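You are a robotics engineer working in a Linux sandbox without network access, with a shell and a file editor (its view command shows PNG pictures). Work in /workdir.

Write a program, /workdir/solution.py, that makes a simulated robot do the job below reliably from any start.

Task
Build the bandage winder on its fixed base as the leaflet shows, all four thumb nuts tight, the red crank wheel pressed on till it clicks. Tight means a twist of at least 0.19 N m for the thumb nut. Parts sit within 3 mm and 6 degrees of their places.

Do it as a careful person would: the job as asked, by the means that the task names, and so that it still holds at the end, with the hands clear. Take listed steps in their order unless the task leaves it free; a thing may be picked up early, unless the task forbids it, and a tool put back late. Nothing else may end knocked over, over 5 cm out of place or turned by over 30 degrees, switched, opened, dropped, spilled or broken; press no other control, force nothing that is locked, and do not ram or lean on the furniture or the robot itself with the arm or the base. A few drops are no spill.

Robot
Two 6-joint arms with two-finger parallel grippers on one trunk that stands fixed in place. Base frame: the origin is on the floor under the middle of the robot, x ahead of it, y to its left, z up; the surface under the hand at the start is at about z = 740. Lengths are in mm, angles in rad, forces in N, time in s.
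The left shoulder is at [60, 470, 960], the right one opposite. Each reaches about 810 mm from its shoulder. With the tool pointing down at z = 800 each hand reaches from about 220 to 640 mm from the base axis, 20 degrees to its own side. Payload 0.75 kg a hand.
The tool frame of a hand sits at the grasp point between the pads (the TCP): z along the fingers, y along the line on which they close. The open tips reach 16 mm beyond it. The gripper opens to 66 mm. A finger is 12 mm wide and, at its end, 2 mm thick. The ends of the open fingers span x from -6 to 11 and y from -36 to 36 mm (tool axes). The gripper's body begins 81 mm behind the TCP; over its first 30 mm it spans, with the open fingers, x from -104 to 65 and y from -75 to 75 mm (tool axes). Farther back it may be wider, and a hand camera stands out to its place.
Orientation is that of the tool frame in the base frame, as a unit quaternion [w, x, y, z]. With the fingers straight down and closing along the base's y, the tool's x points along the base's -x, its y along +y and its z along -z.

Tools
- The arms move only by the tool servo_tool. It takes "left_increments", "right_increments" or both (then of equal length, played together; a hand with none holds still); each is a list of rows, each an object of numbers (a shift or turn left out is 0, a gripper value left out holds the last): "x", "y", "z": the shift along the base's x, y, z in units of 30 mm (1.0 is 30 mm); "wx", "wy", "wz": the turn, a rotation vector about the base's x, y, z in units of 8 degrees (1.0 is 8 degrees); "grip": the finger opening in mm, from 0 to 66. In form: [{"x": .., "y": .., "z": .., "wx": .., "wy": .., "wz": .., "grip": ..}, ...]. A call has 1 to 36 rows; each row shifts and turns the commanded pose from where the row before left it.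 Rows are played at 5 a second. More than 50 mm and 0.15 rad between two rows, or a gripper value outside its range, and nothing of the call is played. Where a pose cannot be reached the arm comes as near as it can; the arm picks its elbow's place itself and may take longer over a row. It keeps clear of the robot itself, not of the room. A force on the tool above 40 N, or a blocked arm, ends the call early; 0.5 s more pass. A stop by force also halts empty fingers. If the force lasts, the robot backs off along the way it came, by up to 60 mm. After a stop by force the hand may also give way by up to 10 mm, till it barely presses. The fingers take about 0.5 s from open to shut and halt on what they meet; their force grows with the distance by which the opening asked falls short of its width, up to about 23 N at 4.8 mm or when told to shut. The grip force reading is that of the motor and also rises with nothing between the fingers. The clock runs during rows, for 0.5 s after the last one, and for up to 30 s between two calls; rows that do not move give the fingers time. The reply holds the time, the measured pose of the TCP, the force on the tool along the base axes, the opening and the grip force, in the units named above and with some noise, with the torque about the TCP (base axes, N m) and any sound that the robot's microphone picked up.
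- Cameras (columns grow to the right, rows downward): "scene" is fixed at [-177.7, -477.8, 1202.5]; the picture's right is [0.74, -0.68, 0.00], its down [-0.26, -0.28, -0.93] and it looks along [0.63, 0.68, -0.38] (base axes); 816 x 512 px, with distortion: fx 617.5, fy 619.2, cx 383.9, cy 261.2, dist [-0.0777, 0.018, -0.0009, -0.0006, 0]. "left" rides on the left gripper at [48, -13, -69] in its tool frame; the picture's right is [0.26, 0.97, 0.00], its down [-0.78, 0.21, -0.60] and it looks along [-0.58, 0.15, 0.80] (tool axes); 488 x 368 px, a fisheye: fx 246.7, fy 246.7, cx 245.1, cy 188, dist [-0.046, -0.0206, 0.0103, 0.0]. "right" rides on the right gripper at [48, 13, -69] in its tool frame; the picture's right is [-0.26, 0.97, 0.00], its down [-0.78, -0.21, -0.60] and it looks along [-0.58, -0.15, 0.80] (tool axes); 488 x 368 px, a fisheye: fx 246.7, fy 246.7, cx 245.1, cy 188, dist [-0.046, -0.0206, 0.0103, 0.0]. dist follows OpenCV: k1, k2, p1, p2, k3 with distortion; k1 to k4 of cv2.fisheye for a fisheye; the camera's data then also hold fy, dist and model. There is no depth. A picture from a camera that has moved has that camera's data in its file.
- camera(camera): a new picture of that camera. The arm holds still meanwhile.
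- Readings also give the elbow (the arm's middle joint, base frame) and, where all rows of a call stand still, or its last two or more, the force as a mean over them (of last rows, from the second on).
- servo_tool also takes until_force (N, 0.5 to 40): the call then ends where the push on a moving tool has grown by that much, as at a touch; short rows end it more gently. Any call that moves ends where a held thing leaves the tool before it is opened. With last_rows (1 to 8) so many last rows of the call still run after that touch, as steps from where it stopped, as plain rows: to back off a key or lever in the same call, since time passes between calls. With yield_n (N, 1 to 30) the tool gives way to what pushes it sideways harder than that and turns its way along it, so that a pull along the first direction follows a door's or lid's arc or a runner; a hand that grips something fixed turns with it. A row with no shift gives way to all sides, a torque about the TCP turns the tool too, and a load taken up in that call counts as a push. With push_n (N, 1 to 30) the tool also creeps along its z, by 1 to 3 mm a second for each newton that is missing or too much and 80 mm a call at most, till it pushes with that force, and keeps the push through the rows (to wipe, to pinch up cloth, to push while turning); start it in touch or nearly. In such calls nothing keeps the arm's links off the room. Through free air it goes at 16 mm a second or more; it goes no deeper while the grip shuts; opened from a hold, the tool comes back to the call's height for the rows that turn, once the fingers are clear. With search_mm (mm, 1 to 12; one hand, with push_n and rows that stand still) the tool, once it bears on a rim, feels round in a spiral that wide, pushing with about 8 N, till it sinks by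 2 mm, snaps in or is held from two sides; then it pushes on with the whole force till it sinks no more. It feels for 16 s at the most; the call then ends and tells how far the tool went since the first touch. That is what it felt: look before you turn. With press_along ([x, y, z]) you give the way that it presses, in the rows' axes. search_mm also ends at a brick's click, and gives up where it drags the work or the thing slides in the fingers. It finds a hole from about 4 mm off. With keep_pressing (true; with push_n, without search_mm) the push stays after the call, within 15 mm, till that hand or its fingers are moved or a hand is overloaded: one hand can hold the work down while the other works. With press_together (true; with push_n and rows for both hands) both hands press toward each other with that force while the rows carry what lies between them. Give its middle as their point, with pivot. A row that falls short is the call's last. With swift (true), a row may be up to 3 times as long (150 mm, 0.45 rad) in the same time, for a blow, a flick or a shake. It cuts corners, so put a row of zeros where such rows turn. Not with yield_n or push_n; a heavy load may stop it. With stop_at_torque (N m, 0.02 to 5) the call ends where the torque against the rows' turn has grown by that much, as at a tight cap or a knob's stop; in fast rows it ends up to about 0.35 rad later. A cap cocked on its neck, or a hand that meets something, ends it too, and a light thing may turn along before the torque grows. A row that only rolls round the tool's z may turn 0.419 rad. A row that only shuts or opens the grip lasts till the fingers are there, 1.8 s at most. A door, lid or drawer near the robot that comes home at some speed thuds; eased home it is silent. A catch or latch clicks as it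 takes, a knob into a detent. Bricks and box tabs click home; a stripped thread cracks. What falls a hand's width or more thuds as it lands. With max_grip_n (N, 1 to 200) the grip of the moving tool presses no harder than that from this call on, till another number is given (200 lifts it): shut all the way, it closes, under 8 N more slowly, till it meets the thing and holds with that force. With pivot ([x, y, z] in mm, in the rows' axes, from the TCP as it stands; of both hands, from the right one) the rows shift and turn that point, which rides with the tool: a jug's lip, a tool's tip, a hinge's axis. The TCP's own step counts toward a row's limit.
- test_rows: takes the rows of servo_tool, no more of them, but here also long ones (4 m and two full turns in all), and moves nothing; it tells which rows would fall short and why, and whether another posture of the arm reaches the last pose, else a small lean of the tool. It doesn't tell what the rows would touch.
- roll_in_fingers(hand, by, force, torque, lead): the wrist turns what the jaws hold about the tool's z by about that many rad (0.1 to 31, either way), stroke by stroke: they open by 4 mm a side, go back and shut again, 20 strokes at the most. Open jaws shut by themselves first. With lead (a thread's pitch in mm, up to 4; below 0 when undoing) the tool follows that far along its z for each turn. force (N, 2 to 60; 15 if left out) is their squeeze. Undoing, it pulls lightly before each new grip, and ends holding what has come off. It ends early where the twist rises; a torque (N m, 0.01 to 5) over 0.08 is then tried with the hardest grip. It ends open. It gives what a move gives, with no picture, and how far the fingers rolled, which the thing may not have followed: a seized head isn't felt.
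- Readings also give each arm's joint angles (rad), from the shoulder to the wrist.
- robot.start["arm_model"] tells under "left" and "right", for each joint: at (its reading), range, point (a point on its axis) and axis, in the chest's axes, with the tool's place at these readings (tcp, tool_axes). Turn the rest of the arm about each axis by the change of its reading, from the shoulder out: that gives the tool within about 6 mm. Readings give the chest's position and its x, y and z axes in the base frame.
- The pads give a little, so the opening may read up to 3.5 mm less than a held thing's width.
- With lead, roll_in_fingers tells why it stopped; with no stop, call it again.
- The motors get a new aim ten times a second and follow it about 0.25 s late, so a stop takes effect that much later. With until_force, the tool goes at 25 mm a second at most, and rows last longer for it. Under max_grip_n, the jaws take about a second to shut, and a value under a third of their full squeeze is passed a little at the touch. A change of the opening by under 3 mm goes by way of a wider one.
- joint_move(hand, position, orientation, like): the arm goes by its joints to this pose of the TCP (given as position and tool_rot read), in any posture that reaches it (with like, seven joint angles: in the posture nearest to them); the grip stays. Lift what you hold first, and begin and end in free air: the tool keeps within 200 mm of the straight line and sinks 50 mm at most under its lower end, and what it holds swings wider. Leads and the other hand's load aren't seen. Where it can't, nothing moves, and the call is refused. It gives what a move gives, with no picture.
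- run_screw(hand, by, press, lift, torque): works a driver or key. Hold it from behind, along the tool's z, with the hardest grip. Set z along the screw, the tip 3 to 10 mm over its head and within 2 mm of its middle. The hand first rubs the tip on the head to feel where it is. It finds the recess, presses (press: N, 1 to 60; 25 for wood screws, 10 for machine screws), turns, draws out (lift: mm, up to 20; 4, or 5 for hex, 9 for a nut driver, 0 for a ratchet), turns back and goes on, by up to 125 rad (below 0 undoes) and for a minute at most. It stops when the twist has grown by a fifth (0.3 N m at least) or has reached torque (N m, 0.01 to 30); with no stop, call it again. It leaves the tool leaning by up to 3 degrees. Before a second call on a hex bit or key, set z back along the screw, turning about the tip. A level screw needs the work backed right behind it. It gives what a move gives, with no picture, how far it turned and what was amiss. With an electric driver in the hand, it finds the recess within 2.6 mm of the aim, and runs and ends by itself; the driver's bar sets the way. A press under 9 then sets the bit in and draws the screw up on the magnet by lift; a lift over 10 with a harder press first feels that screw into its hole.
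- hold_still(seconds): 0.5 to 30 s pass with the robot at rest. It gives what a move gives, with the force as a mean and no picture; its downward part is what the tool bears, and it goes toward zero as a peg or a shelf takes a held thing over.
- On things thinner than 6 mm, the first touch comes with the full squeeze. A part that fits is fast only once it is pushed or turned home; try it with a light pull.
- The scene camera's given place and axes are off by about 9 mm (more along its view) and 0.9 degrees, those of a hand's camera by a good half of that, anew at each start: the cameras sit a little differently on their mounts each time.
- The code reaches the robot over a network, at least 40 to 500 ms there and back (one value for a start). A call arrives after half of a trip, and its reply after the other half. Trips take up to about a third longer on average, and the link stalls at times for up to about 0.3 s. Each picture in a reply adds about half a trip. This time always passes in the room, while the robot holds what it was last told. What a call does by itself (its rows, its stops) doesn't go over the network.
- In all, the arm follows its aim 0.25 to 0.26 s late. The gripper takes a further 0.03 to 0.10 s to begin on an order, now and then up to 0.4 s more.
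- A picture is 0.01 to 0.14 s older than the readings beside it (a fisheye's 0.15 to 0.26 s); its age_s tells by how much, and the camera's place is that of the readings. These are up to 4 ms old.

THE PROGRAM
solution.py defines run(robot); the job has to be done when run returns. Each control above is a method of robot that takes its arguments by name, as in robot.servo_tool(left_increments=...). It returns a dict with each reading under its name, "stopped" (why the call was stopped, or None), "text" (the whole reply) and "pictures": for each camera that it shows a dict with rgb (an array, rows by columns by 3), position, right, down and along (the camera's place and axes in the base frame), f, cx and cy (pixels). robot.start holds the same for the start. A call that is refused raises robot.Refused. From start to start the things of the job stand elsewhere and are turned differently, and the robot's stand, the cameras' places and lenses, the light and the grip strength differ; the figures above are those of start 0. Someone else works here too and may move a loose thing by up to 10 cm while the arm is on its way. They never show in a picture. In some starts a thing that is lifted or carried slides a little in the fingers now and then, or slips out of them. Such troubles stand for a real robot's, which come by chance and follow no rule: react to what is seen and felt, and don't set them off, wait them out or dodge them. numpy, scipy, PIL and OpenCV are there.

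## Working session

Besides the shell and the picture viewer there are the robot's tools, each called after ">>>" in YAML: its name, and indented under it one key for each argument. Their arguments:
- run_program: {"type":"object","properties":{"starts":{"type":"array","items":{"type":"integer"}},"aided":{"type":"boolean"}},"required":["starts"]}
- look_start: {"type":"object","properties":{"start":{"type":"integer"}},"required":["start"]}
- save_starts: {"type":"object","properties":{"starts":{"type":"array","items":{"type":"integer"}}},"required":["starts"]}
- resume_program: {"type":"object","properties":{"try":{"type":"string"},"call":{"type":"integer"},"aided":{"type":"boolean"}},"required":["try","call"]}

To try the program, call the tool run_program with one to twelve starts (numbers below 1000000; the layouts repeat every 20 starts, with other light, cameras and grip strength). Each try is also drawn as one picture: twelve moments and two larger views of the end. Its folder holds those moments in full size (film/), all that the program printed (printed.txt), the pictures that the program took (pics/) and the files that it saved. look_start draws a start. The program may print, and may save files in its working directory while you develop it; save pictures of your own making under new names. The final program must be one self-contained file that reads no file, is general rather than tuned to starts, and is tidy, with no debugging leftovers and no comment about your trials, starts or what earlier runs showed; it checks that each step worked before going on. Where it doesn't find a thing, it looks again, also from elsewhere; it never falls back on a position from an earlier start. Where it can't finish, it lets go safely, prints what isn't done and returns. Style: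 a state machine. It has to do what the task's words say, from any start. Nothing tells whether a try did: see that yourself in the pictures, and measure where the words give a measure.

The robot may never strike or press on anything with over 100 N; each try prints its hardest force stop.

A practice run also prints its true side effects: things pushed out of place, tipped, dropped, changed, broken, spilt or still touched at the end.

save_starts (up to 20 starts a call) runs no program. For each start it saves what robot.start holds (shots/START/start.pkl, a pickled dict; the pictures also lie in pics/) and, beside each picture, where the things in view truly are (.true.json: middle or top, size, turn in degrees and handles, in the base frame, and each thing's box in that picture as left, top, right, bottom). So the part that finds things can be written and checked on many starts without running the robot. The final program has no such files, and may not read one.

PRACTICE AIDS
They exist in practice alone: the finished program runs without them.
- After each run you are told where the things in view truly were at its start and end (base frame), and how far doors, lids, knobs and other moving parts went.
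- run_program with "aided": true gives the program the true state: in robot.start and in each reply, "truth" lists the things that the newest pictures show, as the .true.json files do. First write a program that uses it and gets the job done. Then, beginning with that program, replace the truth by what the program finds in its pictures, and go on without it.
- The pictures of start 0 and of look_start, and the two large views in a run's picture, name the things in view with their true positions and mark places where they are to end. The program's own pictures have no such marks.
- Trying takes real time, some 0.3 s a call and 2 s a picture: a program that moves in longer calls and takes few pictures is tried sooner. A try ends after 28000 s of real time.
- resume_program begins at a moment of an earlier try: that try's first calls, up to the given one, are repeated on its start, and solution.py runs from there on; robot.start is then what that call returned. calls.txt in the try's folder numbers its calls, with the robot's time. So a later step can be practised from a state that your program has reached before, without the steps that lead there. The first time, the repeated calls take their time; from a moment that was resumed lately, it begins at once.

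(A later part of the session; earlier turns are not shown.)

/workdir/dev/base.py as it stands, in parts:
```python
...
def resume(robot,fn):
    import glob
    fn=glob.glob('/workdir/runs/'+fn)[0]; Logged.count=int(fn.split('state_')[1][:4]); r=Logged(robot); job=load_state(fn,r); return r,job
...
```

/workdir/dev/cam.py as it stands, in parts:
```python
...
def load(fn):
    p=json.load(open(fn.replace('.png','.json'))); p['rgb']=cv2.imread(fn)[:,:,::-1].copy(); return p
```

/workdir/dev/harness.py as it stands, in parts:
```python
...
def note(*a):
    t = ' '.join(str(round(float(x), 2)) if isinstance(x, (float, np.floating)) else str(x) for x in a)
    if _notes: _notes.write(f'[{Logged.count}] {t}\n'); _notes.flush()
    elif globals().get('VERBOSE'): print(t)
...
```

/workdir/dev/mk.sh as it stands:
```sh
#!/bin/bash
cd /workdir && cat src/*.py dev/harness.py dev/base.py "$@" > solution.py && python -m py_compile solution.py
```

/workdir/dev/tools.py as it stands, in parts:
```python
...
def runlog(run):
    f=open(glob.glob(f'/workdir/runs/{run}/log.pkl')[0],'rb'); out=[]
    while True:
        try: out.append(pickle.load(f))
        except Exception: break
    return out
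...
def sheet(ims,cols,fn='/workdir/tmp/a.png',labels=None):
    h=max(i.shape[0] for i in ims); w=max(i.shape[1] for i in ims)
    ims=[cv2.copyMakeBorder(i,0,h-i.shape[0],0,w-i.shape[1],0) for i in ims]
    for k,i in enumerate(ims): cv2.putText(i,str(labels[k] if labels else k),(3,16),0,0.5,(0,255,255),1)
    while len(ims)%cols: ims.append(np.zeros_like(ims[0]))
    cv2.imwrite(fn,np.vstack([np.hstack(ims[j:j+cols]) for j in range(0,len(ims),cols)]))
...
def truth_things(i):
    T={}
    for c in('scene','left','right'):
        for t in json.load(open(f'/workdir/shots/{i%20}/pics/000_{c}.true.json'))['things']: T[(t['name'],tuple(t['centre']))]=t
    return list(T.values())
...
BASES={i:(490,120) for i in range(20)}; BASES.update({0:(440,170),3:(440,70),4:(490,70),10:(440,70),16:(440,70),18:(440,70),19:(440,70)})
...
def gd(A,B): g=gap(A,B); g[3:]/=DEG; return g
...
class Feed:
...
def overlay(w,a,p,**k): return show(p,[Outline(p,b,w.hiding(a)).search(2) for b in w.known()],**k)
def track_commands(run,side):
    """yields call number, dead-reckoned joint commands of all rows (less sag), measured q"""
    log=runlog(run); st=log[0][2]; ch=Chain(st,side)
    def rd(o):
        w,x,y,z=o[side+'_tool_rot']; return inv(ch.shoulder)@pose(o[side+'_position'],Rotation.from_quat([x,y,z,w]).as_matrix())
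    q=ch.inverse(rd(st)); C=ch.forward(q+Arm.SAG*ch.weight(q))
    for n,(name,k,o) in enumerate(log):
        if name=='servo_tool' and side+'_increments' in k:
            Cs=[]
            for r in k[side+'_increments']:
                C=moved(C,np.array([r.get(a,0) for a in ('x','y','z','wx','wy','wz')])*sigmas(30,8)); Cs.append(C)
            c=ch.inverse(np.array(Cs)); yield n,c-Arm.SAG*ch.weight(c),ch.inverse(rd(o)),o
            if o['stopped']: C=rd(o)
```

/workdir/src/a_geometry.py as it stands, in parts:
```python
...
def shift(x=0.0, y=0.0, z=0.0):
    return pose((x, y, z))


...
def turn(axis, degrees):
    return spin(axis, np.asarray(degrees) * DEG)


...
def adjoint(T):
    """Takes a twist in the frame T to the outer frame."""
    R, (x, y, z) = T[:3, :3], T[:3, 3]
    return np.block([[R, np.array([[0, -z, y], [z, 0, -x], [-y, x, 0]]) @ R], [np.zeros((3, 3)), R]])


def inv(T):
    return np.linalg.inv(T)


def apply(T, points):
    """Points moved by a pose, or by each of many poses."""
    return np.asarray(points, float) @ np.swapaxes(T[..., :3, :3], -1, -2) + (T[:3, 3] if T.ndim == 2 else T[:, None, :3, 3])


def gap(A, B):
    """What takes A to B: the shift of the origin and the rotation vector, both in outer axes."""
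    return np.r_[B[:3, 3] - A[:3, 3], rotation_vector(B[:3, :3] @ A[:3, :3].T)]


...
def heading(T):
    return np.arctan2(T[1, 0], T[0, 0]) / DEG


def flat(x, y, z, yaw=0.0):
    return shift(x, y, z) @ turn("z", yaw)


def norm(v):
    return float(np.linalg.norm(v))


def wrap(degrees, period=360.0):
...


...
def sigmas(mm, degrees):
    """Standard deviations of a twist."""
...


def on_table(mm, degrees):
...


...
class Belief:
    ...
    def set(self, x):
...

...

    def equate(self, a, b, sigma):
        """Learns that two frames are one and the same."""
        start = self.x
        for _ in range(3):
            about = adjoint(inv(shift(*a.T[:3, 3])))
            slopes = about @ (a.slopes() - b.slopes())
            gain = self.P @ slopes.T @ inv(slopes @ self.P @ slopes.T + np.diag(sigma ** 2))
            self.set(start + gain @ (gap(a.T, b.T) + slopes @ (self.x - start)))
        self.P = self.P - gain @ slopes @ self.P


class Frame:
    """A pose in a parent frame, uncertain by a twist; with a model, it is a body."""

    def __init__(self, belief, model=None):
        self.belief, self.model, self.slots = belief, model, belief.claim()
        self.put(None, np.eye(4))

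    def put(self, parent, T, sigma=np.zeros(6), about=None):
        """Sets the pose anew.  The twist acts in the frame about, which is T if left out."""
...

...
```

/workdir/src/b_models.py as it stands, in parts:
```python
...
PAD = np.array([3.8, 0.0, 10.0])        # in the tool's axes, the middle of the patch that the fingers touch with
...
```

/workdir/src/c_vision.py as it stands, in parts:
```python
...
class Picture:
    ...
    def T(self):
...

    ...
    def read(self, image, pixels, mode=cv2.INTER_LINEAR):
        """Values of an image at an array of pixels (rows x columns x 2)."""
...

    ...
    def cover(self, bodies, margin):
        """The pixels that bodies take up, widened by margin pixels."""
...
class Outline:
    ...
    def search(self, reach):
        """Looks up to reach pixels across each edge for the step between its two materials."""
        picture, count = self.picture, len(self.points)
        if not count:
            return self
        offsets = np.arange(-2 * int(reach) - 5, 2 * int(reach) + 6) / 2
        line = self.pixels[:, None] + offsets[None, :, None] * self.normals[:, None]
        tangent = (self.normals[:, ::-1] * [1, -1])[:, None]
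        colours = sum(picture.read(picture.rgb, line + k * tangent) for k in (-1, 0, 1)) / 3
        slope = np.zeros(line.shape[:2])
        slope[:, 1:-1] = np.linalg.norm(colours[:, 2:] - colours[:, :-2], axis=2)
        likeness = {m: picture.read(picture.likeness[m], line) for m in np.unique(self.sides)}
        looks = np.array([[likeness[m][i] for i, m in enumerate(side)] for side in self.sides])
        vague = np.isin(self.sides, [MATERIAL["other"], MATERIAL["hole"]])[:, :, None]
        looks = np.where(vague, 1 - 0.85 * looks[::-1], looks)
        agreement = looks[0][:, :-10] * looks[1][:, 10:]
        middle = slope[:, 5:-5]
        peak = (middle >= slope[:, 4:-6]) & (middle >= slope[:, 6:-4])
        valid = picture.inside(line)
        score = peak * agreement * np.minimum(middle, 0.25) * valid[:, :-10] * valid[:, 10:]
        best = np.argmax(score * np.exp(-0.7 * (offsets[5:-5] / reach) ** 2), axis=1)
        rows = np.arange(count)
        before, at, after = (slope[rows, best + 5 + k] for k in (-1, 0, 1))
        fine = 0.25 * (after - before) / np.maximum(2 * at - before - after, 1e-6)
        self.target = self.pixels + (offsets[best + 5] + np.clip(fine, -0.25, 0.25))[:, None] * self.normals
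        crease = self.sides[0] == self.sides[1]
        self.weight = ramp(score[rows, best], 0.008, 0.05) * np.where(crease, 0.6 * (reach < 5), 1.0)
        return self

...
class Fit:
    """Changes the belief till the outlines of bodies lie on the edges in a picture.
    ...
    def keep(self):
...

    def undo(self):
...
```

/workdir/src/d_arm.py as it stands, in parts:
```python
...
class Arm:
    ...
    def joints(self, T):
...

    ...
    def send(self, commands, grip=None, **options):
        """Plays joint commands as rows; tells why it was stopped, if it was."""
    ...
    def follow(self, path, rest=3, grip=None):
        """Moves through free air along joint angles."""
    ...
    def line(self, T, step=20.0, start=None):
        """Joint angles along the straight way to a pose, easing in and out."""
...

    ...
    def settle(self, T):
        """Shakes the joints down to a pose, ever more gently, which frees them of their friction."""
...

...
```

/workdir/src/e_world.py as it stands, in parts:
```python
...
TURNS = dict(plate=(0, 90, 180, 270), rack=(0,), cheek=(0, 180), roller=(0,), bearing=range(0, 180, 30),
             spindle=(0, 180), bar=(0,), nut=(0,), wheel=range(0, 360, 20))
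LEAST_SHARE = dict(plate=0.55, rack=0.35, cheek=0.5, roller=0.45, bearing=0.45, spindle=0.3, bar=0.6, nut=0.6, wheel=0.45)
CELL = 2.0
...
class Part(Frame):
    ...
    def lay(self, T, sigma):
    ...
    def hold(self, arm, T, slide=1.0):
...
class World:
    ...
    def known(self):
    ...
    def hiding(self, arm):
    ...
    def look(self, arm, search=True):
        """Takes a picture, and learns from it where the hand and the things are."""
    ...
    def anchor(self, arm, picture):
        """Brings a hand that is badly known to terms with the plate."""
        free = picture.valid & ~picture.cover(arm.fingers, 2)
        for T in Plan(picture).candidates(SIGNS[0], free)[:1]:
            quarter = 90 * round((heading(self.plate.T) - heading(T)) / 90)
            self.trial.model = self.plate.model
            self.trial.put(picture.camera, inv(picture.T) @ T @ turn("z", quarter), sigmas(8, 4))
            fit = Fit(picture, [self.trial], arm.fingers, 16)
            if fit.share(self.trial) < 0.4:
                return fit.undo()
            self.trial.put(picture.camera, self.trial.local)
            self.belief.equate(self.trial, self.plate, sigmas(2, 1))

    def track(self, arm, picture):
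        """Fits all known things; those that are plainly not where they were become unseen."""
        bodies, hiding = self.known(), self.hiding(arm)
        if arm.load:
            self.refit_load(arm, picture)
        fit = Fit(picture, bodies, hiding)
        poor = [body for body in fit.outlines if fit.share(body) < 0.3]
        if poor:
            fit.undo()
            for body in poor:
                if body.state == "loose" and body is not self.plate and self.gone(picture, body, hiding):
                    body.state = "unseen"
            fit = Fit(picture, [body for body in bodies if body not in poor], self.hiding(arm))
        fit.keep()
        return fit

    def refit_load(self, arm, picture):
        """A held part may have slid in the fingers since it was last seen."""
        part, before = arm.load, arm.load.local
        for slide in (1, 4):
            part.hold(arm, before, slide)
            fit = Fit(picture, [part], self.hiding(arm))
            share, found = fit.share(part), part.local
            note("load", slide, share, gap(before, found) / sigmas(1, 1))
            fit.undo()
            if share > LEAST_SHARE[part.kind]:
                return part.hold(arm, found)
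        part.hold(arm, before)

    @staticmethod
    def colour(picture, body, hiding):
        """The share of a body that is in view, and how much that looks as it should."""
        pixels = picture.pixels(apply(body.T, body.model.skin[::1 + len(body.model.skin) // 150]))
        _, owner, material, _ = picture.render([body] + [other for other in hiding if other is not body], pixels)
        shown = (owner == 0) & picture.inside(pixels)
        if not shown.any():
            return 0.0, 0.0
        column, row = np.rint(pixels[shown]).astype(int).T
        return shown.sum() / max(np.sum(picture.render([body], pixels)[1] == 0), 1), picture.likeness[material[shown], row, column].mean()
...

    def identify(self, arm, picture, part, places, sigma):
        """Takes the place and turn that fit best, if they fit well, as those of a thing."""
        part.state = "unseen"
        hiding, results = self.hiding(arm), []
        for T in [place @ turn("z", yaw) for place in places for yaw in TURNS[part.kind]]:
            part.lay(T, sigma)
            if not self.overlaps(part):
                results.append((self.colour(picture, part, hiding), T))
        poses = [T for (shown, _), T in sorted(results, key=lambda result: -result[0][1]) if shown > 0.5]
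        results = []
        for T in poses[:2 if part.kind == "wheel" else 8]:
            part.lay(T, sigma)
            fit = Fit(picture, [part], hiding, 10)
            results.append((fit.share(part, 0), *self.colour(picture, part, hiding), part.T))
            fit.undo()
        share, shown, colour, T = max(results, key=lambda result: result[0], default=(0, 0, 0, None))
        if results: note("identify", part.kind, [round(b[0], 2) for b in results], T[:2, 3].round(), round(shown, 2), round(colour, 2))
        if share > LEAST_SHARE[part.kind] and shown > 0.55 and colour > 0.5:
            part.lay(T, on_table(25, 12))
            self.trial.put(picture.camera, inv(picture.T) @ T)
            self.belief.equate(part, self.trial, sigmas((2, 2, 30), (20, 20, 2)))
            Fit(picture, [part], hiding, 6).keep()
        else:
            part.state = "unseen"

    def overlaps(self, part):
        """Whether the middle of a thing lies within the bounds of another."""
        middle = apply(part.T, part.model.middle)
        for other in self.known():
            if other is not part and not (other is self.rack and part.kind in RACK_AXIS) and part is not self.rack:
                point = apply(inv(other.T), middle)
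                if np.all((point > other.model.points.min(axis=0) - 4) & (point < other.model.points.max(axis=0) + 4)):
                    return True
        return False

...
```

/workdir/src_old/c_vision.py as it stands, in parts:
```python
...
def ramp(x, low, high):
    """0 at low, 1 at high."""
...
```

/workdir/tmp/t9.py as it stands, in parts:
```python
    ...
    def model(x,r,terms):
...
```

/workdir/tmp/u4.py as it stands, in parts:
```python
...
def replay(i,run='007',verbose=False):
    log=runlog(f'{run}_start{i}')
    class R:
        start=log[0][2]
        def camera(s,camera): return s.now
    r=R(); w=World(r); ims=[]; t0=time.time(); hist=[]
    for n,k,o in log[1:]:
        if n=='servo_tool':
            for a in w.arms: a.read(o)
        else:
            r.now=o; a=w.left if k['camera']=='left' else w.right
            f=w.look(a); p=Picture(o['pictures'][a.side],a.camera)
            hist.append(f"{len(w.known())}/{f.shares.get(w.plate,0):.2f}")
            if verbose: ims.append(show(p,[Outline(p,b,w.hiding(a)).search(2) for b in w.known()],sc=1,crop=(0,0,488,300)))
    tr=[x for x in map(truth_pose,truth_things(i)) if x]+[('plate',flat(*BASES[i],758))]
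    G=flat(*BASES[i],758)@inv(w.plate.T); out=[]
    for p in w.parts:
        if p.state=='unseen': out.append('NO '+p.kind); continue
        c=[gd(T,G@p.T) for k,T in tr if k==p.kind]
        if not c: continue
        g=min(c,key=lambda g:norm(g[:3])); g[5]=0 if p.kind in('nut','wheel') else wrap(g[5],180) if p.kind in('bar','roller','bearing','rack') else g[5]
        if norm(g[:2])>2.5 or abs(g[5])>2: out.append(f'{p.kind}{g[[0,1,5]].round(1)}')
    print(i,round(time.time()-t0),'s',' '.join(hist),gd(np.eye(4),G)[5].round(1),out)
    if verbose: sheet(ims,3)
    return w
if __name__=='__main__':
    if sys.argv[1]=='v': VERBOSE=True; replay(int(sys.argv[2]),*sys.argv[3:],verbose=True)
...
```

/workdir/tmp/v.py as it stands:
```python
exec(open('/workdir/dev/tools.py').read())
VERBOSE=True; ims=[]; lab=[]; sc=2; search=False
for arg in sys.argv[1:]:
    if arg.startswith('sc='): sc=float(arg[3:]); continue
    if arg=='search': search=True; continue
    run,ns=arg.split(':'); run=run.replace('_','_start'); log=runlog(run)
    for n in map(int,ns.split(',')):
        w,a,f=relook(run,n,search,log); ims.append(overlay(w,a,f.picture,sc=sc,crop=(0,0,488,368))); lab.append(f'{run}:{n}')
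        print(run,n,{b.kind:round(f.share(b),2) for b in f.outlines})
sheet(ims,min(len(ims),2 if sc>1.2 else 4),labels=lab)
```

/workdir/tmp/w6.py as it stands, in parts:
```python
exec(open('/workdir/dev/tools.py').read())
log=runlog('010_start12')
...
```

View /workdir/tmp/a.png

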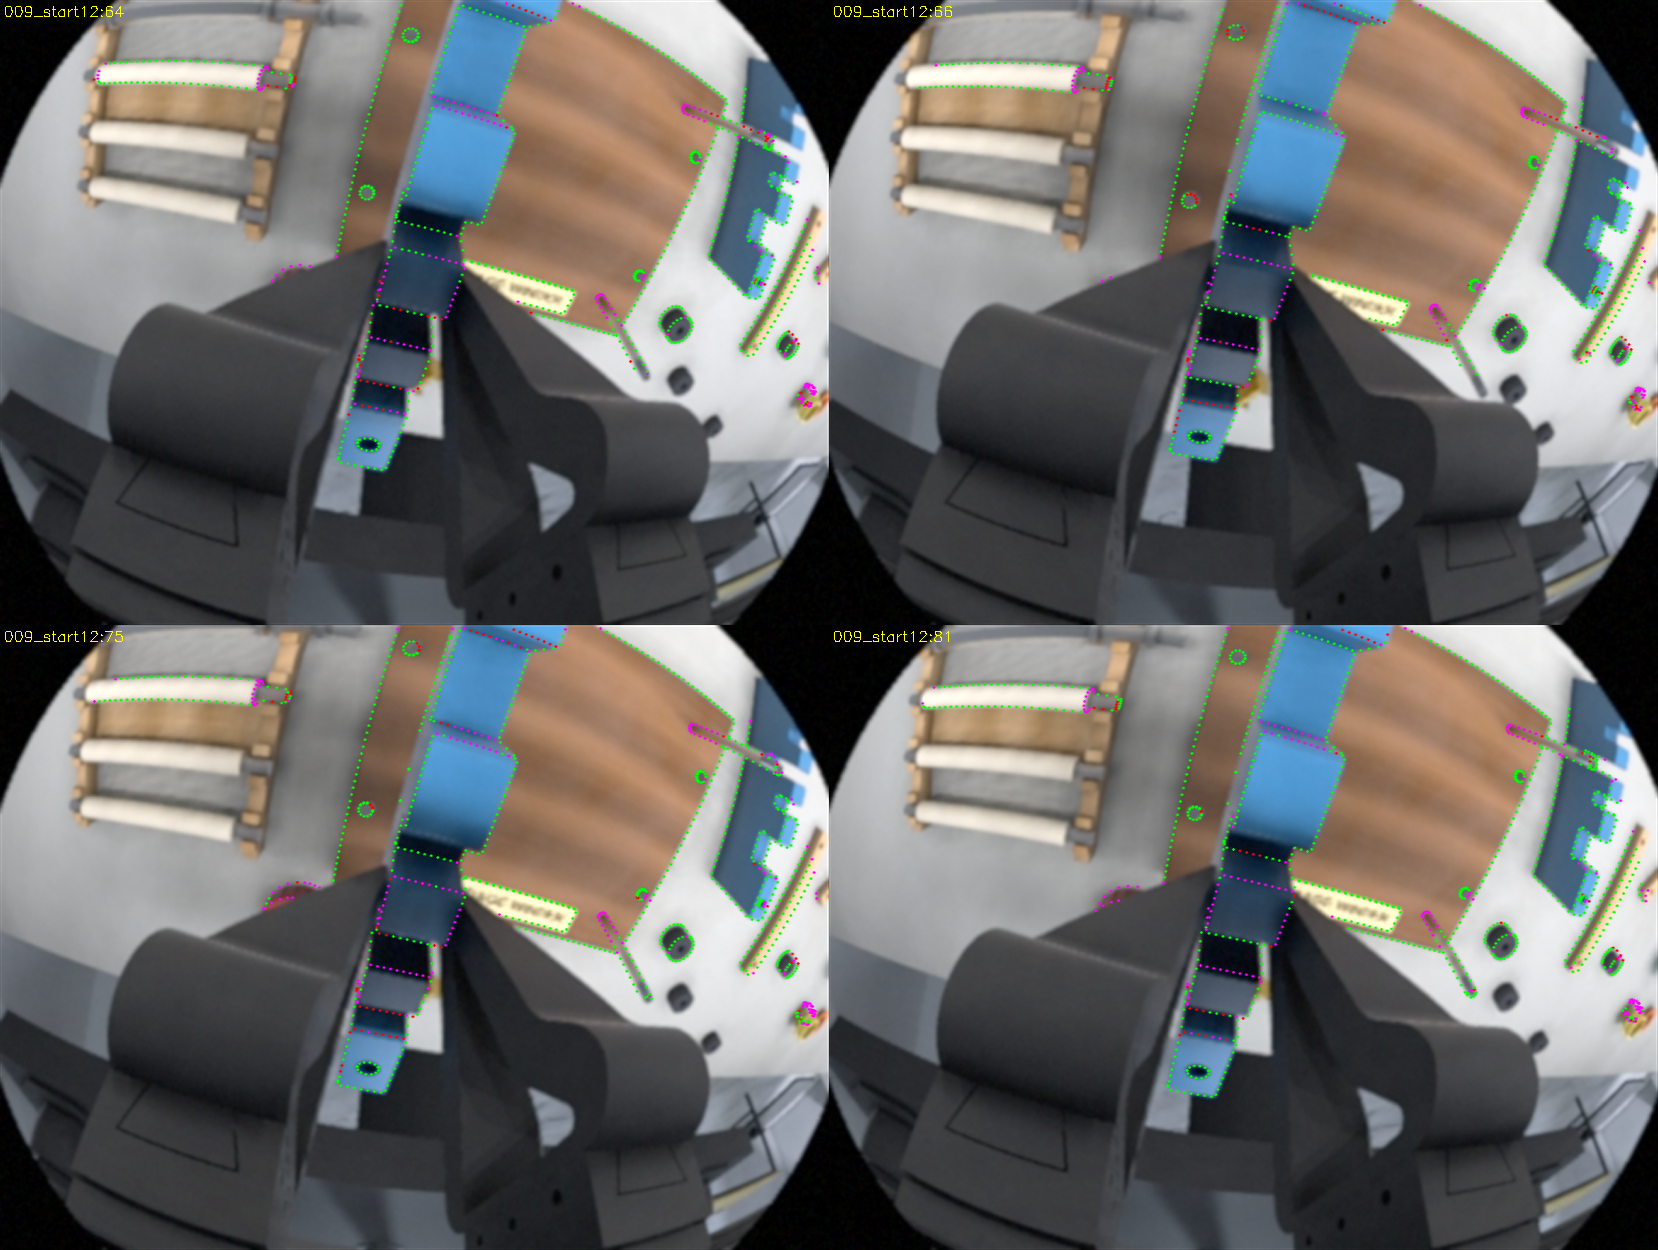

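```bash
cd /workdir; python - <<'E'
s=open('src/c_vision.py').read()
s=s.replace('''        vague = np.isin(self.sides''','''        shaded = 0.7 * ramp(colours.mean(axis=2), 0.3, 0.15)
        looks = np.maximum(looks, shaded * (self.sides[0] == self.sides[1])[:, None])
        vague = np.isin(self.sides''')
open('src/c_vision.py','w').write(s)
s=open('src/e_world.py').read()
a=s.index('    def refit_load'); b=s.index('    @staticmethod\n    def colour(')
s=s[:a]+'''    def refit_load(self, arm, picture):
        """A held part may have slid or swung in the fingers since it was last seen."""
        part, before, results = arm.load, arm.load.local, []
        for swing, slide in ((0, 1), (3, 1), (-3, 1), (7, 1), (-7, 1), (12, 1.5), (-12, 1.5), (0, 4)):
            part.hold(arm, shift(*PAD) @ turn("y", swing) @ shift(*-PAD) @ before, slide)
            fit = Fit(picture, [part], self.hiding(arm))
            results.append((fit.share(part) - 0.004 * abs(swing), part.local))
            fit.undo()
            if results[-1][0] > 0.65:
                break
        share, found = max(results, key=lambda result: result[0])
        note("load", np.array([r[0] for r in results]), gap(before, found) / sigmas(1, 1))
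        part.hold(arm, found if share > 0.3 else before)

'''+s[b:]
open('src/e_world.py','w').write(s)
E
OMP_NUM_THREADS=1 python tmp/v.py sc=1.7 009_12:64,66,69,72,75,78,81,84,87,90 | grep load
cat > dev/x5.py <<'E'
def run(robot):
    r,job=resume(robot,'008_start12/state_0060_low.pkl')
    arm,part,pl=job.arm,job.part,job.planner
    seat=lambda h: job.seat@shift(z=h)
    H=lambda T: T@inv(part.local)
    D=pl.handling.depth
    rng=np.random.default_rng(1)
    def ends():
        p=apply(inv(seat(D))@part.T,[(-70,0,0),(70,0,0)]); p[:,0]-=(-70,70); return p.ravel()
    def rep(t): note(t,ends(),arm.force)
    def rub(c,depth,R,yaw,pivot=0):
        k=np.arange(1,33); env=np.minimum(k/26,(33-k)/5); 
        Ts=[H(c@shift(z=-depth)@shift(x=pivot)@flat(R*e*np.cos(i*2*np.pi/8),R*e*np.sin(i*2*np.pi/8),0,yaw*e*np.sin(i*2*np.pi/5))@shift(x=-pivot)) for i,e in zip(k,env)]
        q=arm.joints(np.array(Ts)); lag=np.array([0,1,0,0,0,0])*arm.BAND
        arm.send(list(q+lag)+[q[-1]+lag]*2)
    for t in range(8):
        arm.follow(arm.line(shift(z=14-ends()[[2,5]].min())@arm.T,6))
        job.world.look(arm,False)
        O=flat(*rng.normal(0,1,2),0,rng.normal(0,.4)); note('TRIAL',t,O[:2,3],heading(O))
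        arm.settle(H(seat(D+7)@O)); rep('  hover')
        arm.follow(arm.line(H(seat(D-4)@O),3)); rep('  down')
        for i in range(3):
            rub(seat(D)@O,6,4+i,2); job.world.look(arm,False); rep('  rub')
            if ends()[[2,5]].max()<-2: break
E
dev/mk.sh dev/x5.py
```

```text
load [0.52 0.39 0.52 0.33 0.36 0.26 0.28 0.34] [ 1.58  0.02 -0.84 -0.08  0.39  0.08]
load [0.66] [ 2.45 -0.25 -0.59  0.24  3.42 -0.29]
load [0.5  0.48 0.47 0.31 0.42 0.28 0.19 0.48] [-0.21  0.05  0.12 -0.01 -0.24  0.15]
load [0.43 0.33 0.43 0.4  0.47 0.29 0.42 0.39] [-1.7   0.31  0.15 -0.19 -2.29  0.52]
load [0.35 0.32 0.37 0.34 0.4  0.35 0.31 0.36] [-0.21  0.03  0.12 -0.08 -0.22 -0.09]
load [0.4  0.33 0.44 0.3  0.51 0.29 0.51 0.39] [-1.82 -0.25  0.91  0.28 -2.04 -0.35]
load [0.29 0.25 0.31 0.23 0.39 0.32 0.32 0.29] [ 0.21  0.01 -0.31  0.    0.35  0.12]
load [0.4  0.48 0.65] [-5.68 -0.34  0.67  0.38 -7.4  -0.18]
load [0.58 0.57 0.59 0.46 0.6  0.47 0.56 0.6 ] [-1.78  0.21  0.16 -0.26 -2.59  0.09]
load [0.27 0.16 0.27 0.12 0.15 0.25 0.02 0.45] [15.68 -0.17 -8.01  0.34 22.55  0.14]
```

>>> resume_program:
  try: "008_start12"
  call: 60

```text
start 12: the program ran to its end; ended at 345 s after 48 calls; force stops 1, the hardest at 40 N; side effects: none; picture: runs/011_start12/film.png
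truly, at the start (base frame, mm): winder cheek middle [606.0, -78.0, 768.0], turned 103.0 degrees; brass bearing middle [373.0, 100.0, 750.0], turned 152.0 degrees; clamp bar middle [544.0, -207.0, 746.0], turned 91.0 degrees; winder cheek middle [623.0, -130.0, 768.0], turned -91.0 degrees; brass bearing middle [687.0, 153.0, 750.0], turned -6.0 degrees; clamp bar middle [642.0, -308.0, 746.0], turned -121.0 degrees; guide roller middle [469.0, 292.0, 760.0], turned -1.0 degrees; guide roller middle [509.0, 291.0, 760.0], turned -1.0 degrees; guide roller middle [549.0, 291.0, 760.0], turned -1.0 degrees; winder spindle middle [589.0, 280.0, 761.0], turned -1.0 degrees; thumb nut middle [413.0, -138.0, 748.0], turned -71.0 degrees; thumb nut middle [363.0, -250.0, 748.0], turned 48.0 degrees; thumb nut middle [464.0, -88.0, 748.0], turned 45.0 degrees; thumb nut middle [487.0, -279.0, 748.0], turned -67.0 degrees; crank wheel middle [404.0, 187.0, 762.0], turned -5.0 degrees; notched rest middle [529.0, 291.0, 751.0], turned -91.0 degrees
truly, at the end (base frame, mm): winder cheek middle [606.0, -78.0, 768.0], turned 103.0 degrees; brass bearing middle [373.0, 100.0, 750.0], turned 152.0 degrees; clamp bar middle [544.0, -207.0, 746.0], turned 91.0 degrees; winder cheek middle [537.0, 161.0, 786.0], turned -72.0 degrees; brass bearing middle [687.0, 153.0, 750.0], turned -6.0 degrees; clamp bar middle [642.0, -308.0, 746.0], turned -121.0 degrees; guide roller middle [469.0, 292.0, 760.0], turned -1.0 degrees; guide roller middle [509.0, 291.0, 760.0], turned -1.0 degrees; guide roller middle [549.0, 291.0, 760.0], turned -1.0 degrees; winder spindle middle [588.0, 280.0, 761.0], turned -1.0 degrees; thumb nut middle [413.0, -138.0, 748.0], turned -71.0 degrees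; thumb nut middle [363.0, -250.0, 748.0], turned 48.0 degrees; thumb nut middle [464.0, -88.0, 748.0], turned 45.0 degrees; thumb nut middle [487.0, -279.0, 748.0], turned -67.0 degrees; crank wheel middle [404.0, 187.0, 762.0], turned -5.0 degrees; notched rest middle [529.0, 291.0, 751.0], turned -91.0 degrees
```

```bash
cd /workdir; cat runs/011_start12/notes.txt
```

```text
[62] load [0.4  0.37 0.43 0.3  0.39 0.31 0.3  0.3 ] [ 1.24 -0.07 -0.78 -0.04  0.06 -0.12]
[62] TRIAL 0 [0.35 0.82] 0.13
[63]   hover [ 0.04  1.1  10.95  0.04  1.74 10.71] [-3.4  3.  -1.5]
[64]   down [ 1.12 -0.08 -0.4   1.12  0.45  0.21] [ 3.  -1.3  2.5]
[66] load [0.3  0.22 0.47 0.25 0.45 0.25 0.41 0.29] [ 0.08  0.22  0.41 -0.23 -0.21  0.19]
[66]   rub [ 1.06  0.63 -8.28  1.06 -0.33 -7.79] [-0.2  0.   1.3]
[68] load [0.41 0.28 0.45 0.22 0.35 0.37 0.32 0.39] [ 0.57  0.06  0.   -0.1   0.66 -0.15]
[68] TRIAL 1 [-1.3   0.91] 0.18
[69]   hover [-1.82  0.2  10.46 -1.82  0.46 10.18] [-7.4  5.7 -3.6]
[70]   down [ 1.26  0.38 -0.76  1.25  1.44  0.37] [ 3.  -3.6  3.9]
[72] load [0.57 0.62 0.57 0.34 0.34 0.32 0.2  0.65] [ 2.75  0.14 -1.   -0.17  3.08  0.  ]
[72]   rub [  1.28  -0.6  -10.68   1.1   -0.44  -3.53] [-0.8  0.2  1.4]
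[74] load [0.52 0.41 0.54 0.56 0.57 0.25 0.36 0.5 ] [-0.16  0.13  0.28 -0.09 -0.26  0.07]
[74] TRIAL 2 [-0.54  0.58] 0.15
[75]   hover [-1.18  0.26 10.21 -1.18 -0.02 10.31] [-4.5  3.5 -2.7]
[76]   down [ 0.99 -0.79 -0.76  0.99  0.   -0.13] [ 3.3 -3.   4.6]
[78] load [0.61 0.53 0.59 0.32 0.38 0.49 0.27 0.58] [ 2.46 -0.16 -1.    0.05  2.53 -0.22]
[78]   rub [  1.69  -1.08 -10.9    1.52  -0.43  -4.01] [ 4.9 -3.5  3.9]
[80] load [0.49 0.37 0.54 0.26 0.54 0.41 0.2  0.48] [-0.06 -0.04  0.15  0.09 -0.33  0.03]
[80] TRIAL 3 [0.29 0.03] 0.22
[81]   hover [-1.18 -1.06  2.36 -1.18 -1.08  1.71] [ 11.8 -10.6   1.5]
[82]   down [-0.32 -1.61  1.46 -0.32 -1.37  1.9 ] [ 13.2 -11.4   2.6]
[84] load [0.45 0.29 0.39 0.4  0.36 0.37 0.24 0.32] [ 3.85  0.48 -1.71 -0.59  4.57  0.21]
[84]   rub [  2.74  -0.23 -23.64   2.41  -0.76 -14.05] [ 5.6 -5.  -3. ]
[86] load [0.21 0.31 0.24 0.3  0.22 0.35 0.14 0.33] [ 5.58  0.1   4.71 -0.39  4.02 -0.38]
[86] TRIAL 4 [-0.74 -0.16] -0.19
[87]   hover [-7.53 20.03 -8.91 -7.78 27.91 -6.31] [-9.7  7.3 -8.5]
[88]   down [-5.55 17.21 -9.59 -5.65 21.69 -6.44] [16.7 -3.7  4.6]
[90] load [ 0.01 -0.    0.02 -0.02 -0.01 -0.04 -0.04  0.05] [-13.09  -0.08   7.83  -0.01  -5.81  -0.04]
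[90]   rub [-5.74 17.78 -9.69 -5.8  20.69 -6.79] [3.1 8.5 0.2]
[92] load [0.05 0.04 0.03 0.04 0.01 0.   0.   0.02] [ 0.26  0.05 -0.08 -0.02 -0.17 -0.01]
[92] TRIAL 5 [0.6  0.04] -0.12
[93]   hover [-26.94  14.03   5.61 -27.09   8.15   2.87] [-8.4  5.4 -1.2]
[94]   down [-17.1   15.49 -14.52 -17.12  14.64 -16.38] [-12.3   8.3  -0.6]
[96] load [0.14 0.13 0.13 0.07 0.11 0.02 0.04 0.09] [-1.27 -0.24 -0.45 -0.12  0.3  -0.4 ]
[96]   rub [-18.08  11.8  -20.3  -18.08  12.67 -21.37] [ 0.2 -0.6 -0.7]
[98] load [ 0.02 -0.01  0.05  0.01  0.01 -0.04 -0.02  0.06] [-10.9   -0.19   8.65  -0.01  -8.2   -0.26]
[98] TRIAL 6 [-0.78 -0.26] 0.0
[99]   hover [-19.21  12.06   0.3  -19.22  12.35   0.93] [10.7 -7.9  0.6]
[100]   down [-15.49  10.33  -5.63 -15.51  11.17  -3.89] [-12.6   8.   -1. ]
[102] load [ 0.14  0.1   0.11  0.08  0.02  0.06 -0.    0.09] [-0.3  -0.24 -0.01 -0.08  0.14 -0.34]
[102]   rub [-18.81  12.22 -16.65 -18.81  11.83 -17.69] [ 7.3 -6.3  2.3]
[104] load [ 0.06  0.05  0.02  0.03  0.01 -0.02 -0.    0.05] [ 0.29 -0.11  0.93  0.02 -0.89 -0.13]
[104] TRIAL 7 [-0.28  1.29] 0.4
[105]   hover [-18.22  12.68   0.54 -18.22  13.45   0.67] [10.3 -6.7  2.2]
[106]   down [-16.62  13.04  -8.87 -16.62  14.09  -8.74] [ 3.4 -1.5  2.1]
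[108] load [ 0.11  0.02  0.12  0.03  0.1  -0.    0.05  0.09] [-3.46 -0.21  2.   -0.02 -2.92 -0.21]
[108]   rub [-18.33  11.55 -12.66 -18.35  13.22 -13.64] [-5.1  3.3 -0.6]
```

```bash
cd /workdir; cat > tmp/u5.py <<'E'
exec(open('/workdir/dev/tools.py').read())
def replay(run,verbose=False,last=20):
    log=runlog(run); i=int(run.split('start')[1])%20
    r=Feed(); r.start=log[0][2]; w=World(r); ims=[]; t0=time.time(); hist=[]
    for n,k,o in log[1:last+1]:
        if n=='servo_tool':
            for a in w.arms: a.read(o)
        else:
            r.now=o; a=w.left if k['camera']=='left' else w.right
            if verbose: print('--- view',len(hist))
            f=w.look(a); p=f.picture
            hist.append(f"{len(w.known())}/{f.share(w.plate):.2f}")
            if verbose: ims.append(overlay(w,a,p,sc=1.1,crop=(0,0,488,290)))
    tr=[x for x in map(truth_pose,truth_things(i)) if x]+[('plate',flat(*BASES[i],758))]
    G=flat(*BASES[i],758)@inv(w.plate.T); out=[]
    for p in w.parts:
        if p.state=='unseen': out.append('NO '+p.kind); continue
        c=[gd(T,G@p.T) for k,T in tr if k==p.kind]
        if not c: continue
        g=min(c,key=lambda g:norm(g[:3])); g[5]=0 if p.kind in('nut','wheel') else wrap(g[5],180) if p.kind in('bar','roller','bearing','rack') else g[5]
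        if norm(g[:2])>2.5 or abs(g[5])>2: out.append(f'{p.kind}{g[[0,1,5]].round(1)}')
    print(run,round(time.time()-t0),'s',' '.join(hist),w.plate.T[:2,3].round(),out)
    if verbose: sheet(ims,3)
    return w
if __name__=='__main__':
    if sys.argv[1]=='v': VERBOSE=True; replay(sys.argv[2].replace('_','_start'),verbose=True)
    else:
        for a in sys.argv[1:]: replay(a.replace('_','_start'),last=20 if a[:3]!='007' else 22)
E
OMP_NUM_THREADS=1 python tmp/u5.py v 008_10
```

```text
--- view 0
identify plate [0.48, 0.29, 0.3, 0.22] [409.  46.] 0.79 0.84
--- view 1
identify plate [0.0, 0.0, 0.04, 0.03] [450.  66.] 0.72 0.67
--- view 2
--- view 3
identify plate [0.44, 0.28, 0.1, 0.12] [428.  26.] 0.78 0.93
--- view 4
identify plate [0.75, 0.5, 0.09, 0.08] [398.  59.] 1.0 0.89
identify roller [0.32] [410. 314.] 0.98 0.66
identify roller [0.64] [442. 312.] 0.6 0.63
identify cheek [0.7, 0.63] [240.  56.] 0.96 0.93
identify cheek [0.29, 0.38] [499. -64.] 0.99 0.6
identify wheel [0.56, 0.49] [228. 354.] 1.0 0.68
identify bearing [0.28, 0.67, 0.41, 0.38, 0.18, 0.26] [326. 364.] 1.0 0.68
identify bearing [0.44, 0.31, 0.22, 0.28, 0.31, 0.25] [354. 282.] 1.0 0.6
identify nut [0.9] [ 310. -205.] 1.0 0.76
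identify nut [0.86] [280. 186.] 1.0 0.84
--- view 5
identify cheek [0.66, 0.77] [531. -67.] 1.0 0.81
identify bar [0.0] [ 444. -148.] 0.97 0.29
identify bearing [0.5, 0.32, 0.35, 0.2, 0.44, 0.36] [ 328. -424.] 1.0 0.95
identify nut [0.77] [ 348. -302.] 1.0 0.59
identify nut [0.84] [ 410. -274.] 1.0 0.6
--- view 6
identify bar [0.0] [ 536. -308.] 1.0 0.61
--- view 7
identify bar [0.75] [ 488. -162.] 1.0 0.73
identify bar [0.58] [ 560. -286.] 1.0 0.74
--- view 8
identify bar [0.33] [ 559. -290.] 0.99 0.62
008_start10 16 s 0/0.00 0/0.00 0/0.00 0/0.00 7/0.00 11/0.59 11/0.61 12/0.55 12/0.65 [420.  77.] ['NO rack', 'cheek[ 8.3 -1.   2. ]', 'roller[ 11.9 -15.9  -0.4]', 'NO roller', 'NO roller', 'bearing[-15.4 -14.5   1.5]', 'bearing[ -68.9 -717.2  -28.6]', 'NO spindle', 'NO bar', 'nut[16.2 -4.   0. ]', 'nut[-3.4 -2.7  0. ]', 'wheel[-9.5 -7.3  0. ]']
```

View /workdir/tmp/a.png

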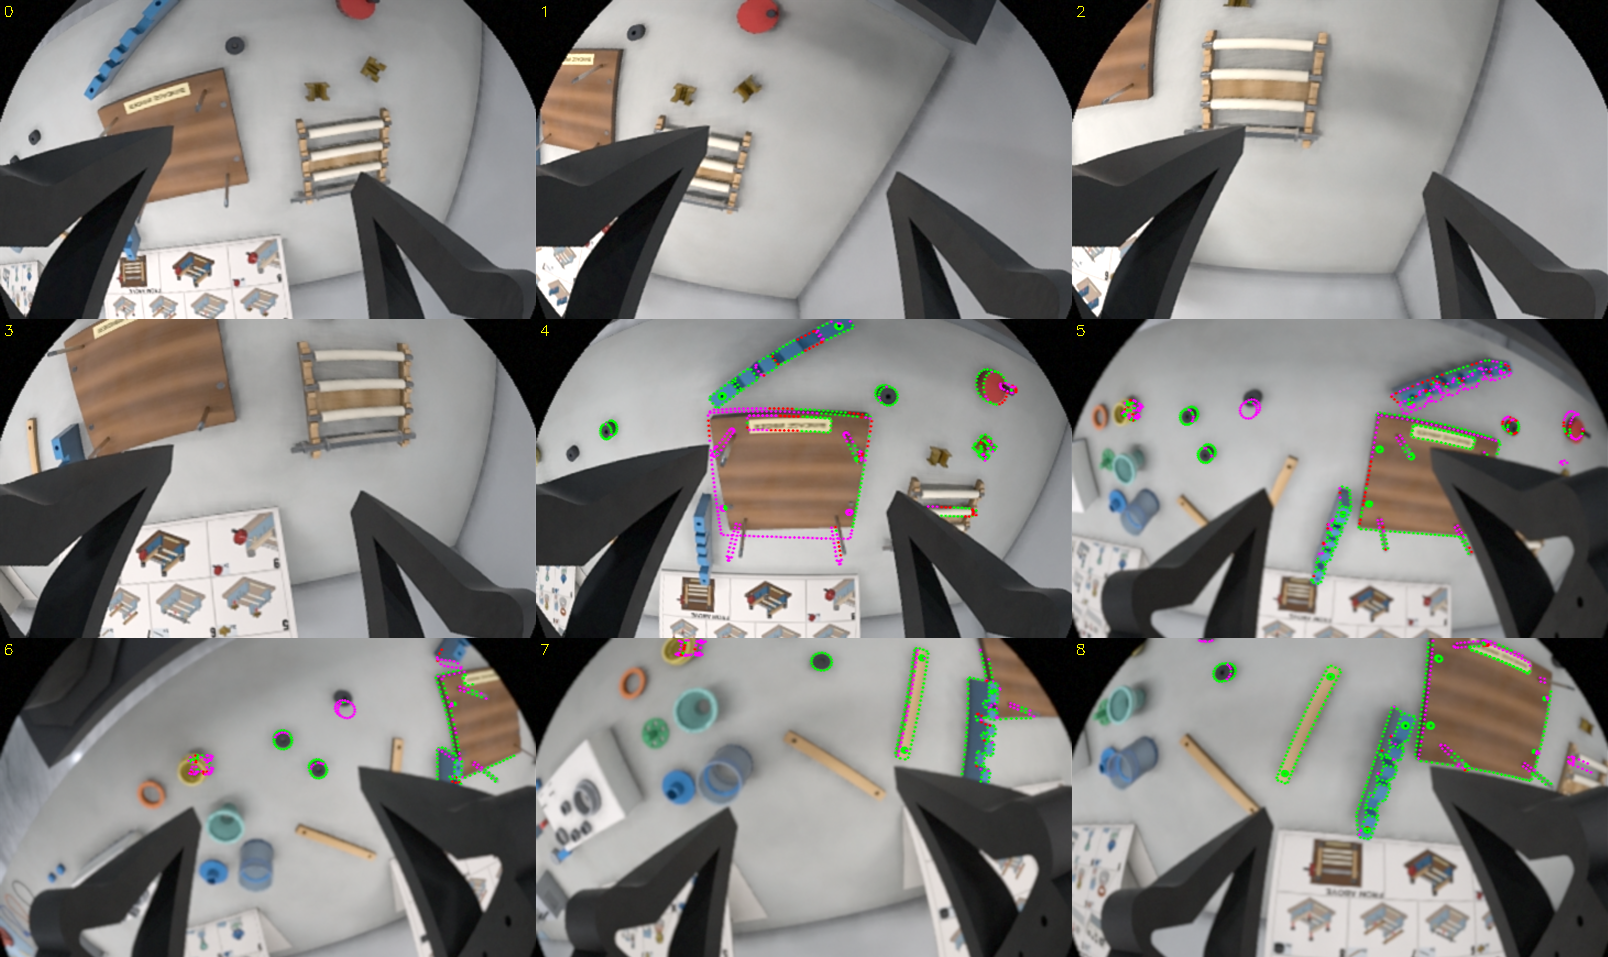

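```bash
cd /workdir; python - <<'E'
s=open('src/e_world.py').read()
a=s.index('    def identify(self'); b=s.index('    def overlaps')
s=s[:a]+'''    def identify(self, arm, picture, part, places, sigma):
        """Takes the place and turn that fit best, if they fit well, as those of a thing."""
        part.state = "unseen"
        hiding, results = self.hiding(arm), []
        for T in [place @ turn("z", yaw) for place in places for yaw in TURNS[part.kind]]:
            part.lay(T, sigma)
            if not self.overlaps(part):
                results.append((self.colour(picture, part, hiding), T))
        poses = [T for (shown, _), T in sorted(results, key=lambda result: -result[0][1]) if shown > 0.5]
        results = []
        for T in poses[:2 if part.kind == "wheel" else 8]:
            part.lay(T, sigma)
            fit = Fit(picture, [part], hiding, 20 if part is self.plate else 10)
            shown, colour = self.colour(picture, part, hiding)
            results.append((fit.share(part, 0), shown, colour - self.halo(picture, part, hiding), part.T, inv(picture.T) @ part.T))
            fit.undo()
        share, shown, colour, T, seen = max(results, key=lambda result: result[0], default=(0, 0, 0, None, None))
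        if results: note("identify", part.kind, [round(b[0], 2) for b in results], T[:2, 3].round(), round(shown, 2), round(colour, 2))
        if share > LEAST_SHARE[part.kind] and shown > 0.55 and colour > 0.45:
            part.lay(T, on_table(40, 12))
            self.belief.align(part, self.trial.put(picture.camera, seen))
            Fit(picture, [part], hiding, 4).keep()
        else:
            part.state = "unseen"

    @staticmethod
    def halo(picture, part, hiding):
        """How much of a small part's colour there is just around it."""
        if part.kind not in ("bearing", "nut"):
            return 0.0
        ring = picture.cover([part], 5) & ~picture.cover([part], 2) & ~picture.cover(hiding, 2) & picture.valid
        return 2 * float(picture.likeness[part.model.solids[0].material][ring].sum() / (ring.sum() + 1))

'''+s[b:]
a=s.index('            self.trial.model = self.plate.model'); b=s.index('    def track')
s=s[:a]+'''            self.trial.model = self.plate.model
            self.trial.put(picture.camera, inv(picture.T) @ T @ turn("z", quarter), sigmas(10, 4))
            fit = Fit(picture, [self.trial], arm.fingers, 20)
            share, seen = fit.share(self.trial), self.trial.local
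            note("anchor", share)
            fit.undo()
            if share > 0.55:
                self.belief.align(self.plate, self.trial.put(picture.camera, seen))

'''+s[b:]
s=s.replace("LEAST_SHARE = dict(plate=0.55,","LEAST_SHARE = dict(plate=0.65,")
open('src/e_world.py','w').write(s)
s=open('src/a_geometry.py').read()
a=s.index('    def equate'); b=s.index('class Frame')
s=s[:a]+'''    def align(self, a, b):
        """Makes the likeliest change that brings two frames together."""
        start = self.x
        for _ in range(4):
            slopes = adjoint(inv(shift(*a.T[:3, 3]))) @ (a.slopes() - b.slopes())
            gain = self.P @ slopes.T @ inv(slopes @ self.P @ slopes.T + np.diag(sigmas(0.2, 0.1) ** 2))
            self.set(start + gain @ (gap(a.T, b.T) + slopes @ (self.x - start)))


'''+s[b:]
open('src/a_geometry.py','w').write(s)
E
OMP_NUM_THREADS=1 python tmp/u5.py v 008_10 | cut -c1-250; (OMP_NUM_THREADS=1 python tmp/u5.py 008_11 008_12 008_13 007_0 007_1 007_2 > tmp/o1.txt &  OMP_NUM_THREADS=1 python tmp/u5.py 007_3 007_4 007_5 007_6 007_7 007_8 007_9 > tmp/o2.txt; wait); cat tmp/o1.txt tmp/o2.txt
```

```text
--- view 0
identify plate [0.44, 0.27, 0.3, 0.22] [409.  46.] 0.79 0.8
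--- view 1
identify plate [0.37, 0.48, 0.36, 0.16] [450.  66.] 0.47 0.9
--- view 2
--- view 3
identify plate [0.4, 0.29, 0.11, 0.13] [428.  26.] 0.78 0.93
--- view 4
identify plate [0.76, 0.56, 0.08, 0.11] [398.  59.] 1.0 0.89
identify roller [0.35] [460. 350.] 1.0 0.71
identify roller [0.84] [500. 352.] 0.64 0.63
identify cheek [0.79, 0.73] [274.  68.] 0.95 0.92
identify cheek [0.31, 0.41] [540. -58.] 1.0 0.61
identify wheel [0.71, 0.53] [264. 374.] 1.0 0.69
identify bearing [0.47, 0.37, 0.35, 0.26, 0.25, 0.3] [400. 308.] 1.0 0.67
identify bearing [0.36, 0.75, 0.72, 0.74, 0.17, 0.33] [368. 392.] 1.0 0.73
identify nut [0.84] [318. 202.] 1.0 0.85
identify nut [0.9] [ 346. -188.] 1.0 0.71
--- view 5
anchor 0.6
identify cheek [0.26, 0.34] [548. -60.] 1.0 0.73
identify bar [0.0] [ 446. -136.] 1.0 0.33
identify nut [0.83] [ 368. -296.] 1.0 0.62
identify nut [0.84] [ 432. -268.] 1.0 0.61
--- view 6
identify bar [0.0] [ 562. -302.] 1.0 0.61
--- view 7
identify cheek [0.38, 0.71] [562. -69.] 0.95 0.95
identify bar [0.6] [ 576. -288.] 1.0 0.75
identify bar [0.73] [ 508. -162.] 1.0 0.74
--- view 8
identify bar [0.73] [ 578. -288.] 0.98 0.7
008_start10 15 s 0/0.00 0/0.00 0/0.00 0/0.00 8/0.00 10/0.58 10/0.55 12/0.31 13/0.65 [443.  78.] ['NO rack', 'NO roller', 'NO roller', 'NO spindle']
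008_start11 19 s 8/0.00 8/0.72 11/0.72 12/0.87 13/0.88 15/0.65 16/0.68 17/0.64 17/0.85 [489. 127.] ['cheek[   0.2   -0.8 -179.8]']
008_start12 20 s 0/0.00 0/0.00 0/0.00 8/0.00 9/0.79 12/0.73 12/0.70 13/0.68 16/0.69 [535.  67.] ['rack[-49.2  49.9   0.1]', 'cheek[-33.2  -3.  165.9]', 'cheek[-49.2  49.7  -0.1]', 'roller[-10.2  49.7   0. ]', 'roller[-10.1  49.4   0.1]', 'NO roller', 'bearing[-47.8  49.3  -0.6]', 'bearing[  10.1 -497.5  -54.4]', 'spindle[-171.    43.6  179.7]', 'bar[-50.3  48.5  -0.5]', 'bar[-50.1  49.   -0.3]', 'nut[-49.7  49.2   0. ]', 'nut[-51.1  49.3   0. ]', 'nut[-49.9  48.3   0. ]', 'nut[-50.2  49.4   0. ]', 'wheel[-50.5  49.8   0. ]']
008_start13 22 s 4/0.00 7/0.66 11/0.71 12/0.87 12/0.78 16/0.65 16/0.67 17/0.72 17/0.87 [489. 121.] ['bearing[  72.9 -406.7   87.4]', 'spindle[ -0.7   5.3 179.7]']
007_start0 17 s 6/0.00 9/0.71 10/0.61 12/0.76 13/0.77 17/0.84 17/0.70 17/0.84 17/0.00 17/0.00 [444. 168.] []
007_start1 20 s 0/0.00 0/0.00 0/0.00 1/0.00 5/0.76 10/0.70 10/0.71 10/0.71 10/0.28 10/0.40 [494. 119.] ['NO rack', 'cheek[  23.1   -7.8 -179.9]', 'NO roller', 'NO roller', 'NO roller', 'bearing[-0.3  1.1  2.9]', 'NO bearing', 'NO spindle', 'NO wheel']
007_start2 18 s 8/0.00 10/0.87 11/0.74 11/0.72 11/0.79 14/0.64 14/0.66 15/0.84 15/0.86 15/0.36 [489. 122.] ['NO rack', 'NO spindle']
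007_start3 20 s 7/0.00 7/0.71 8/0.82 9/0.80 10/0.79 14/0.60 16/0.62 16/0.64 16/0.00 16/0.65 [435.  73.] ['NO bearing']
007_start4 17 s 0/0.00 0/0.00 0/0.00 0/0.00 4/0.00 8/0.67 9/0.68 10/0.65 10/0.33 11/0.63 [495.  73.] ['NO rack', 'NO roller', 'NO roller', 'NO roller', 'NO bearing', 'NO spindle']
007_start5 17 s 0/0.00 0/0.00 0/0.00 3/0.00 5/0.74 10/0.64 11/0.68 11/0.82 12/0.00 12/0.00 [487. 121.] ['NO rack', 'NO roller', 'NO roller', 'NO roller', 'NO spindle']
007_start6 21 s 0/0.00 5/0.00 7/0.67 9/0.66 12/0.72 15/0.74 15/0.72 17/0.76 17/0.00 17/0.00 [489. 121.] ['cheek[  45.3   16.9 -180. ]']
007_start7 21 s 0/0.00 5/0.00 8/0.66 10/0.77 12/0.71 15/0.77 15/0.66 16/0.83 16/0.43 16/0.84 [480. 118.] ['NO bar']
007_start8 16 s 0/0.00 0/0.00 0/0.00 3/0.00 7/0.88 10/0.75 10/0.55 10/0.58 10/0.39 10/0.31 [534.  66.] ['NO rack', 'NO cheek', 'NO roller', 'NO roller', 'NO bearing', 'NO bearing', 'NO spindle', 'bar[ 8.9 -5.6  0. ]']
007_start9 15 s 0/0.00 0/0.00 0/0.00 1/0.00 8/0.91 11/0.68 13/0.73 13/0.75 13/0.83 13/0.58 [488.  69.] ['NO rack', 'NO roller', 'NO bearing', 'NO spindle']
```

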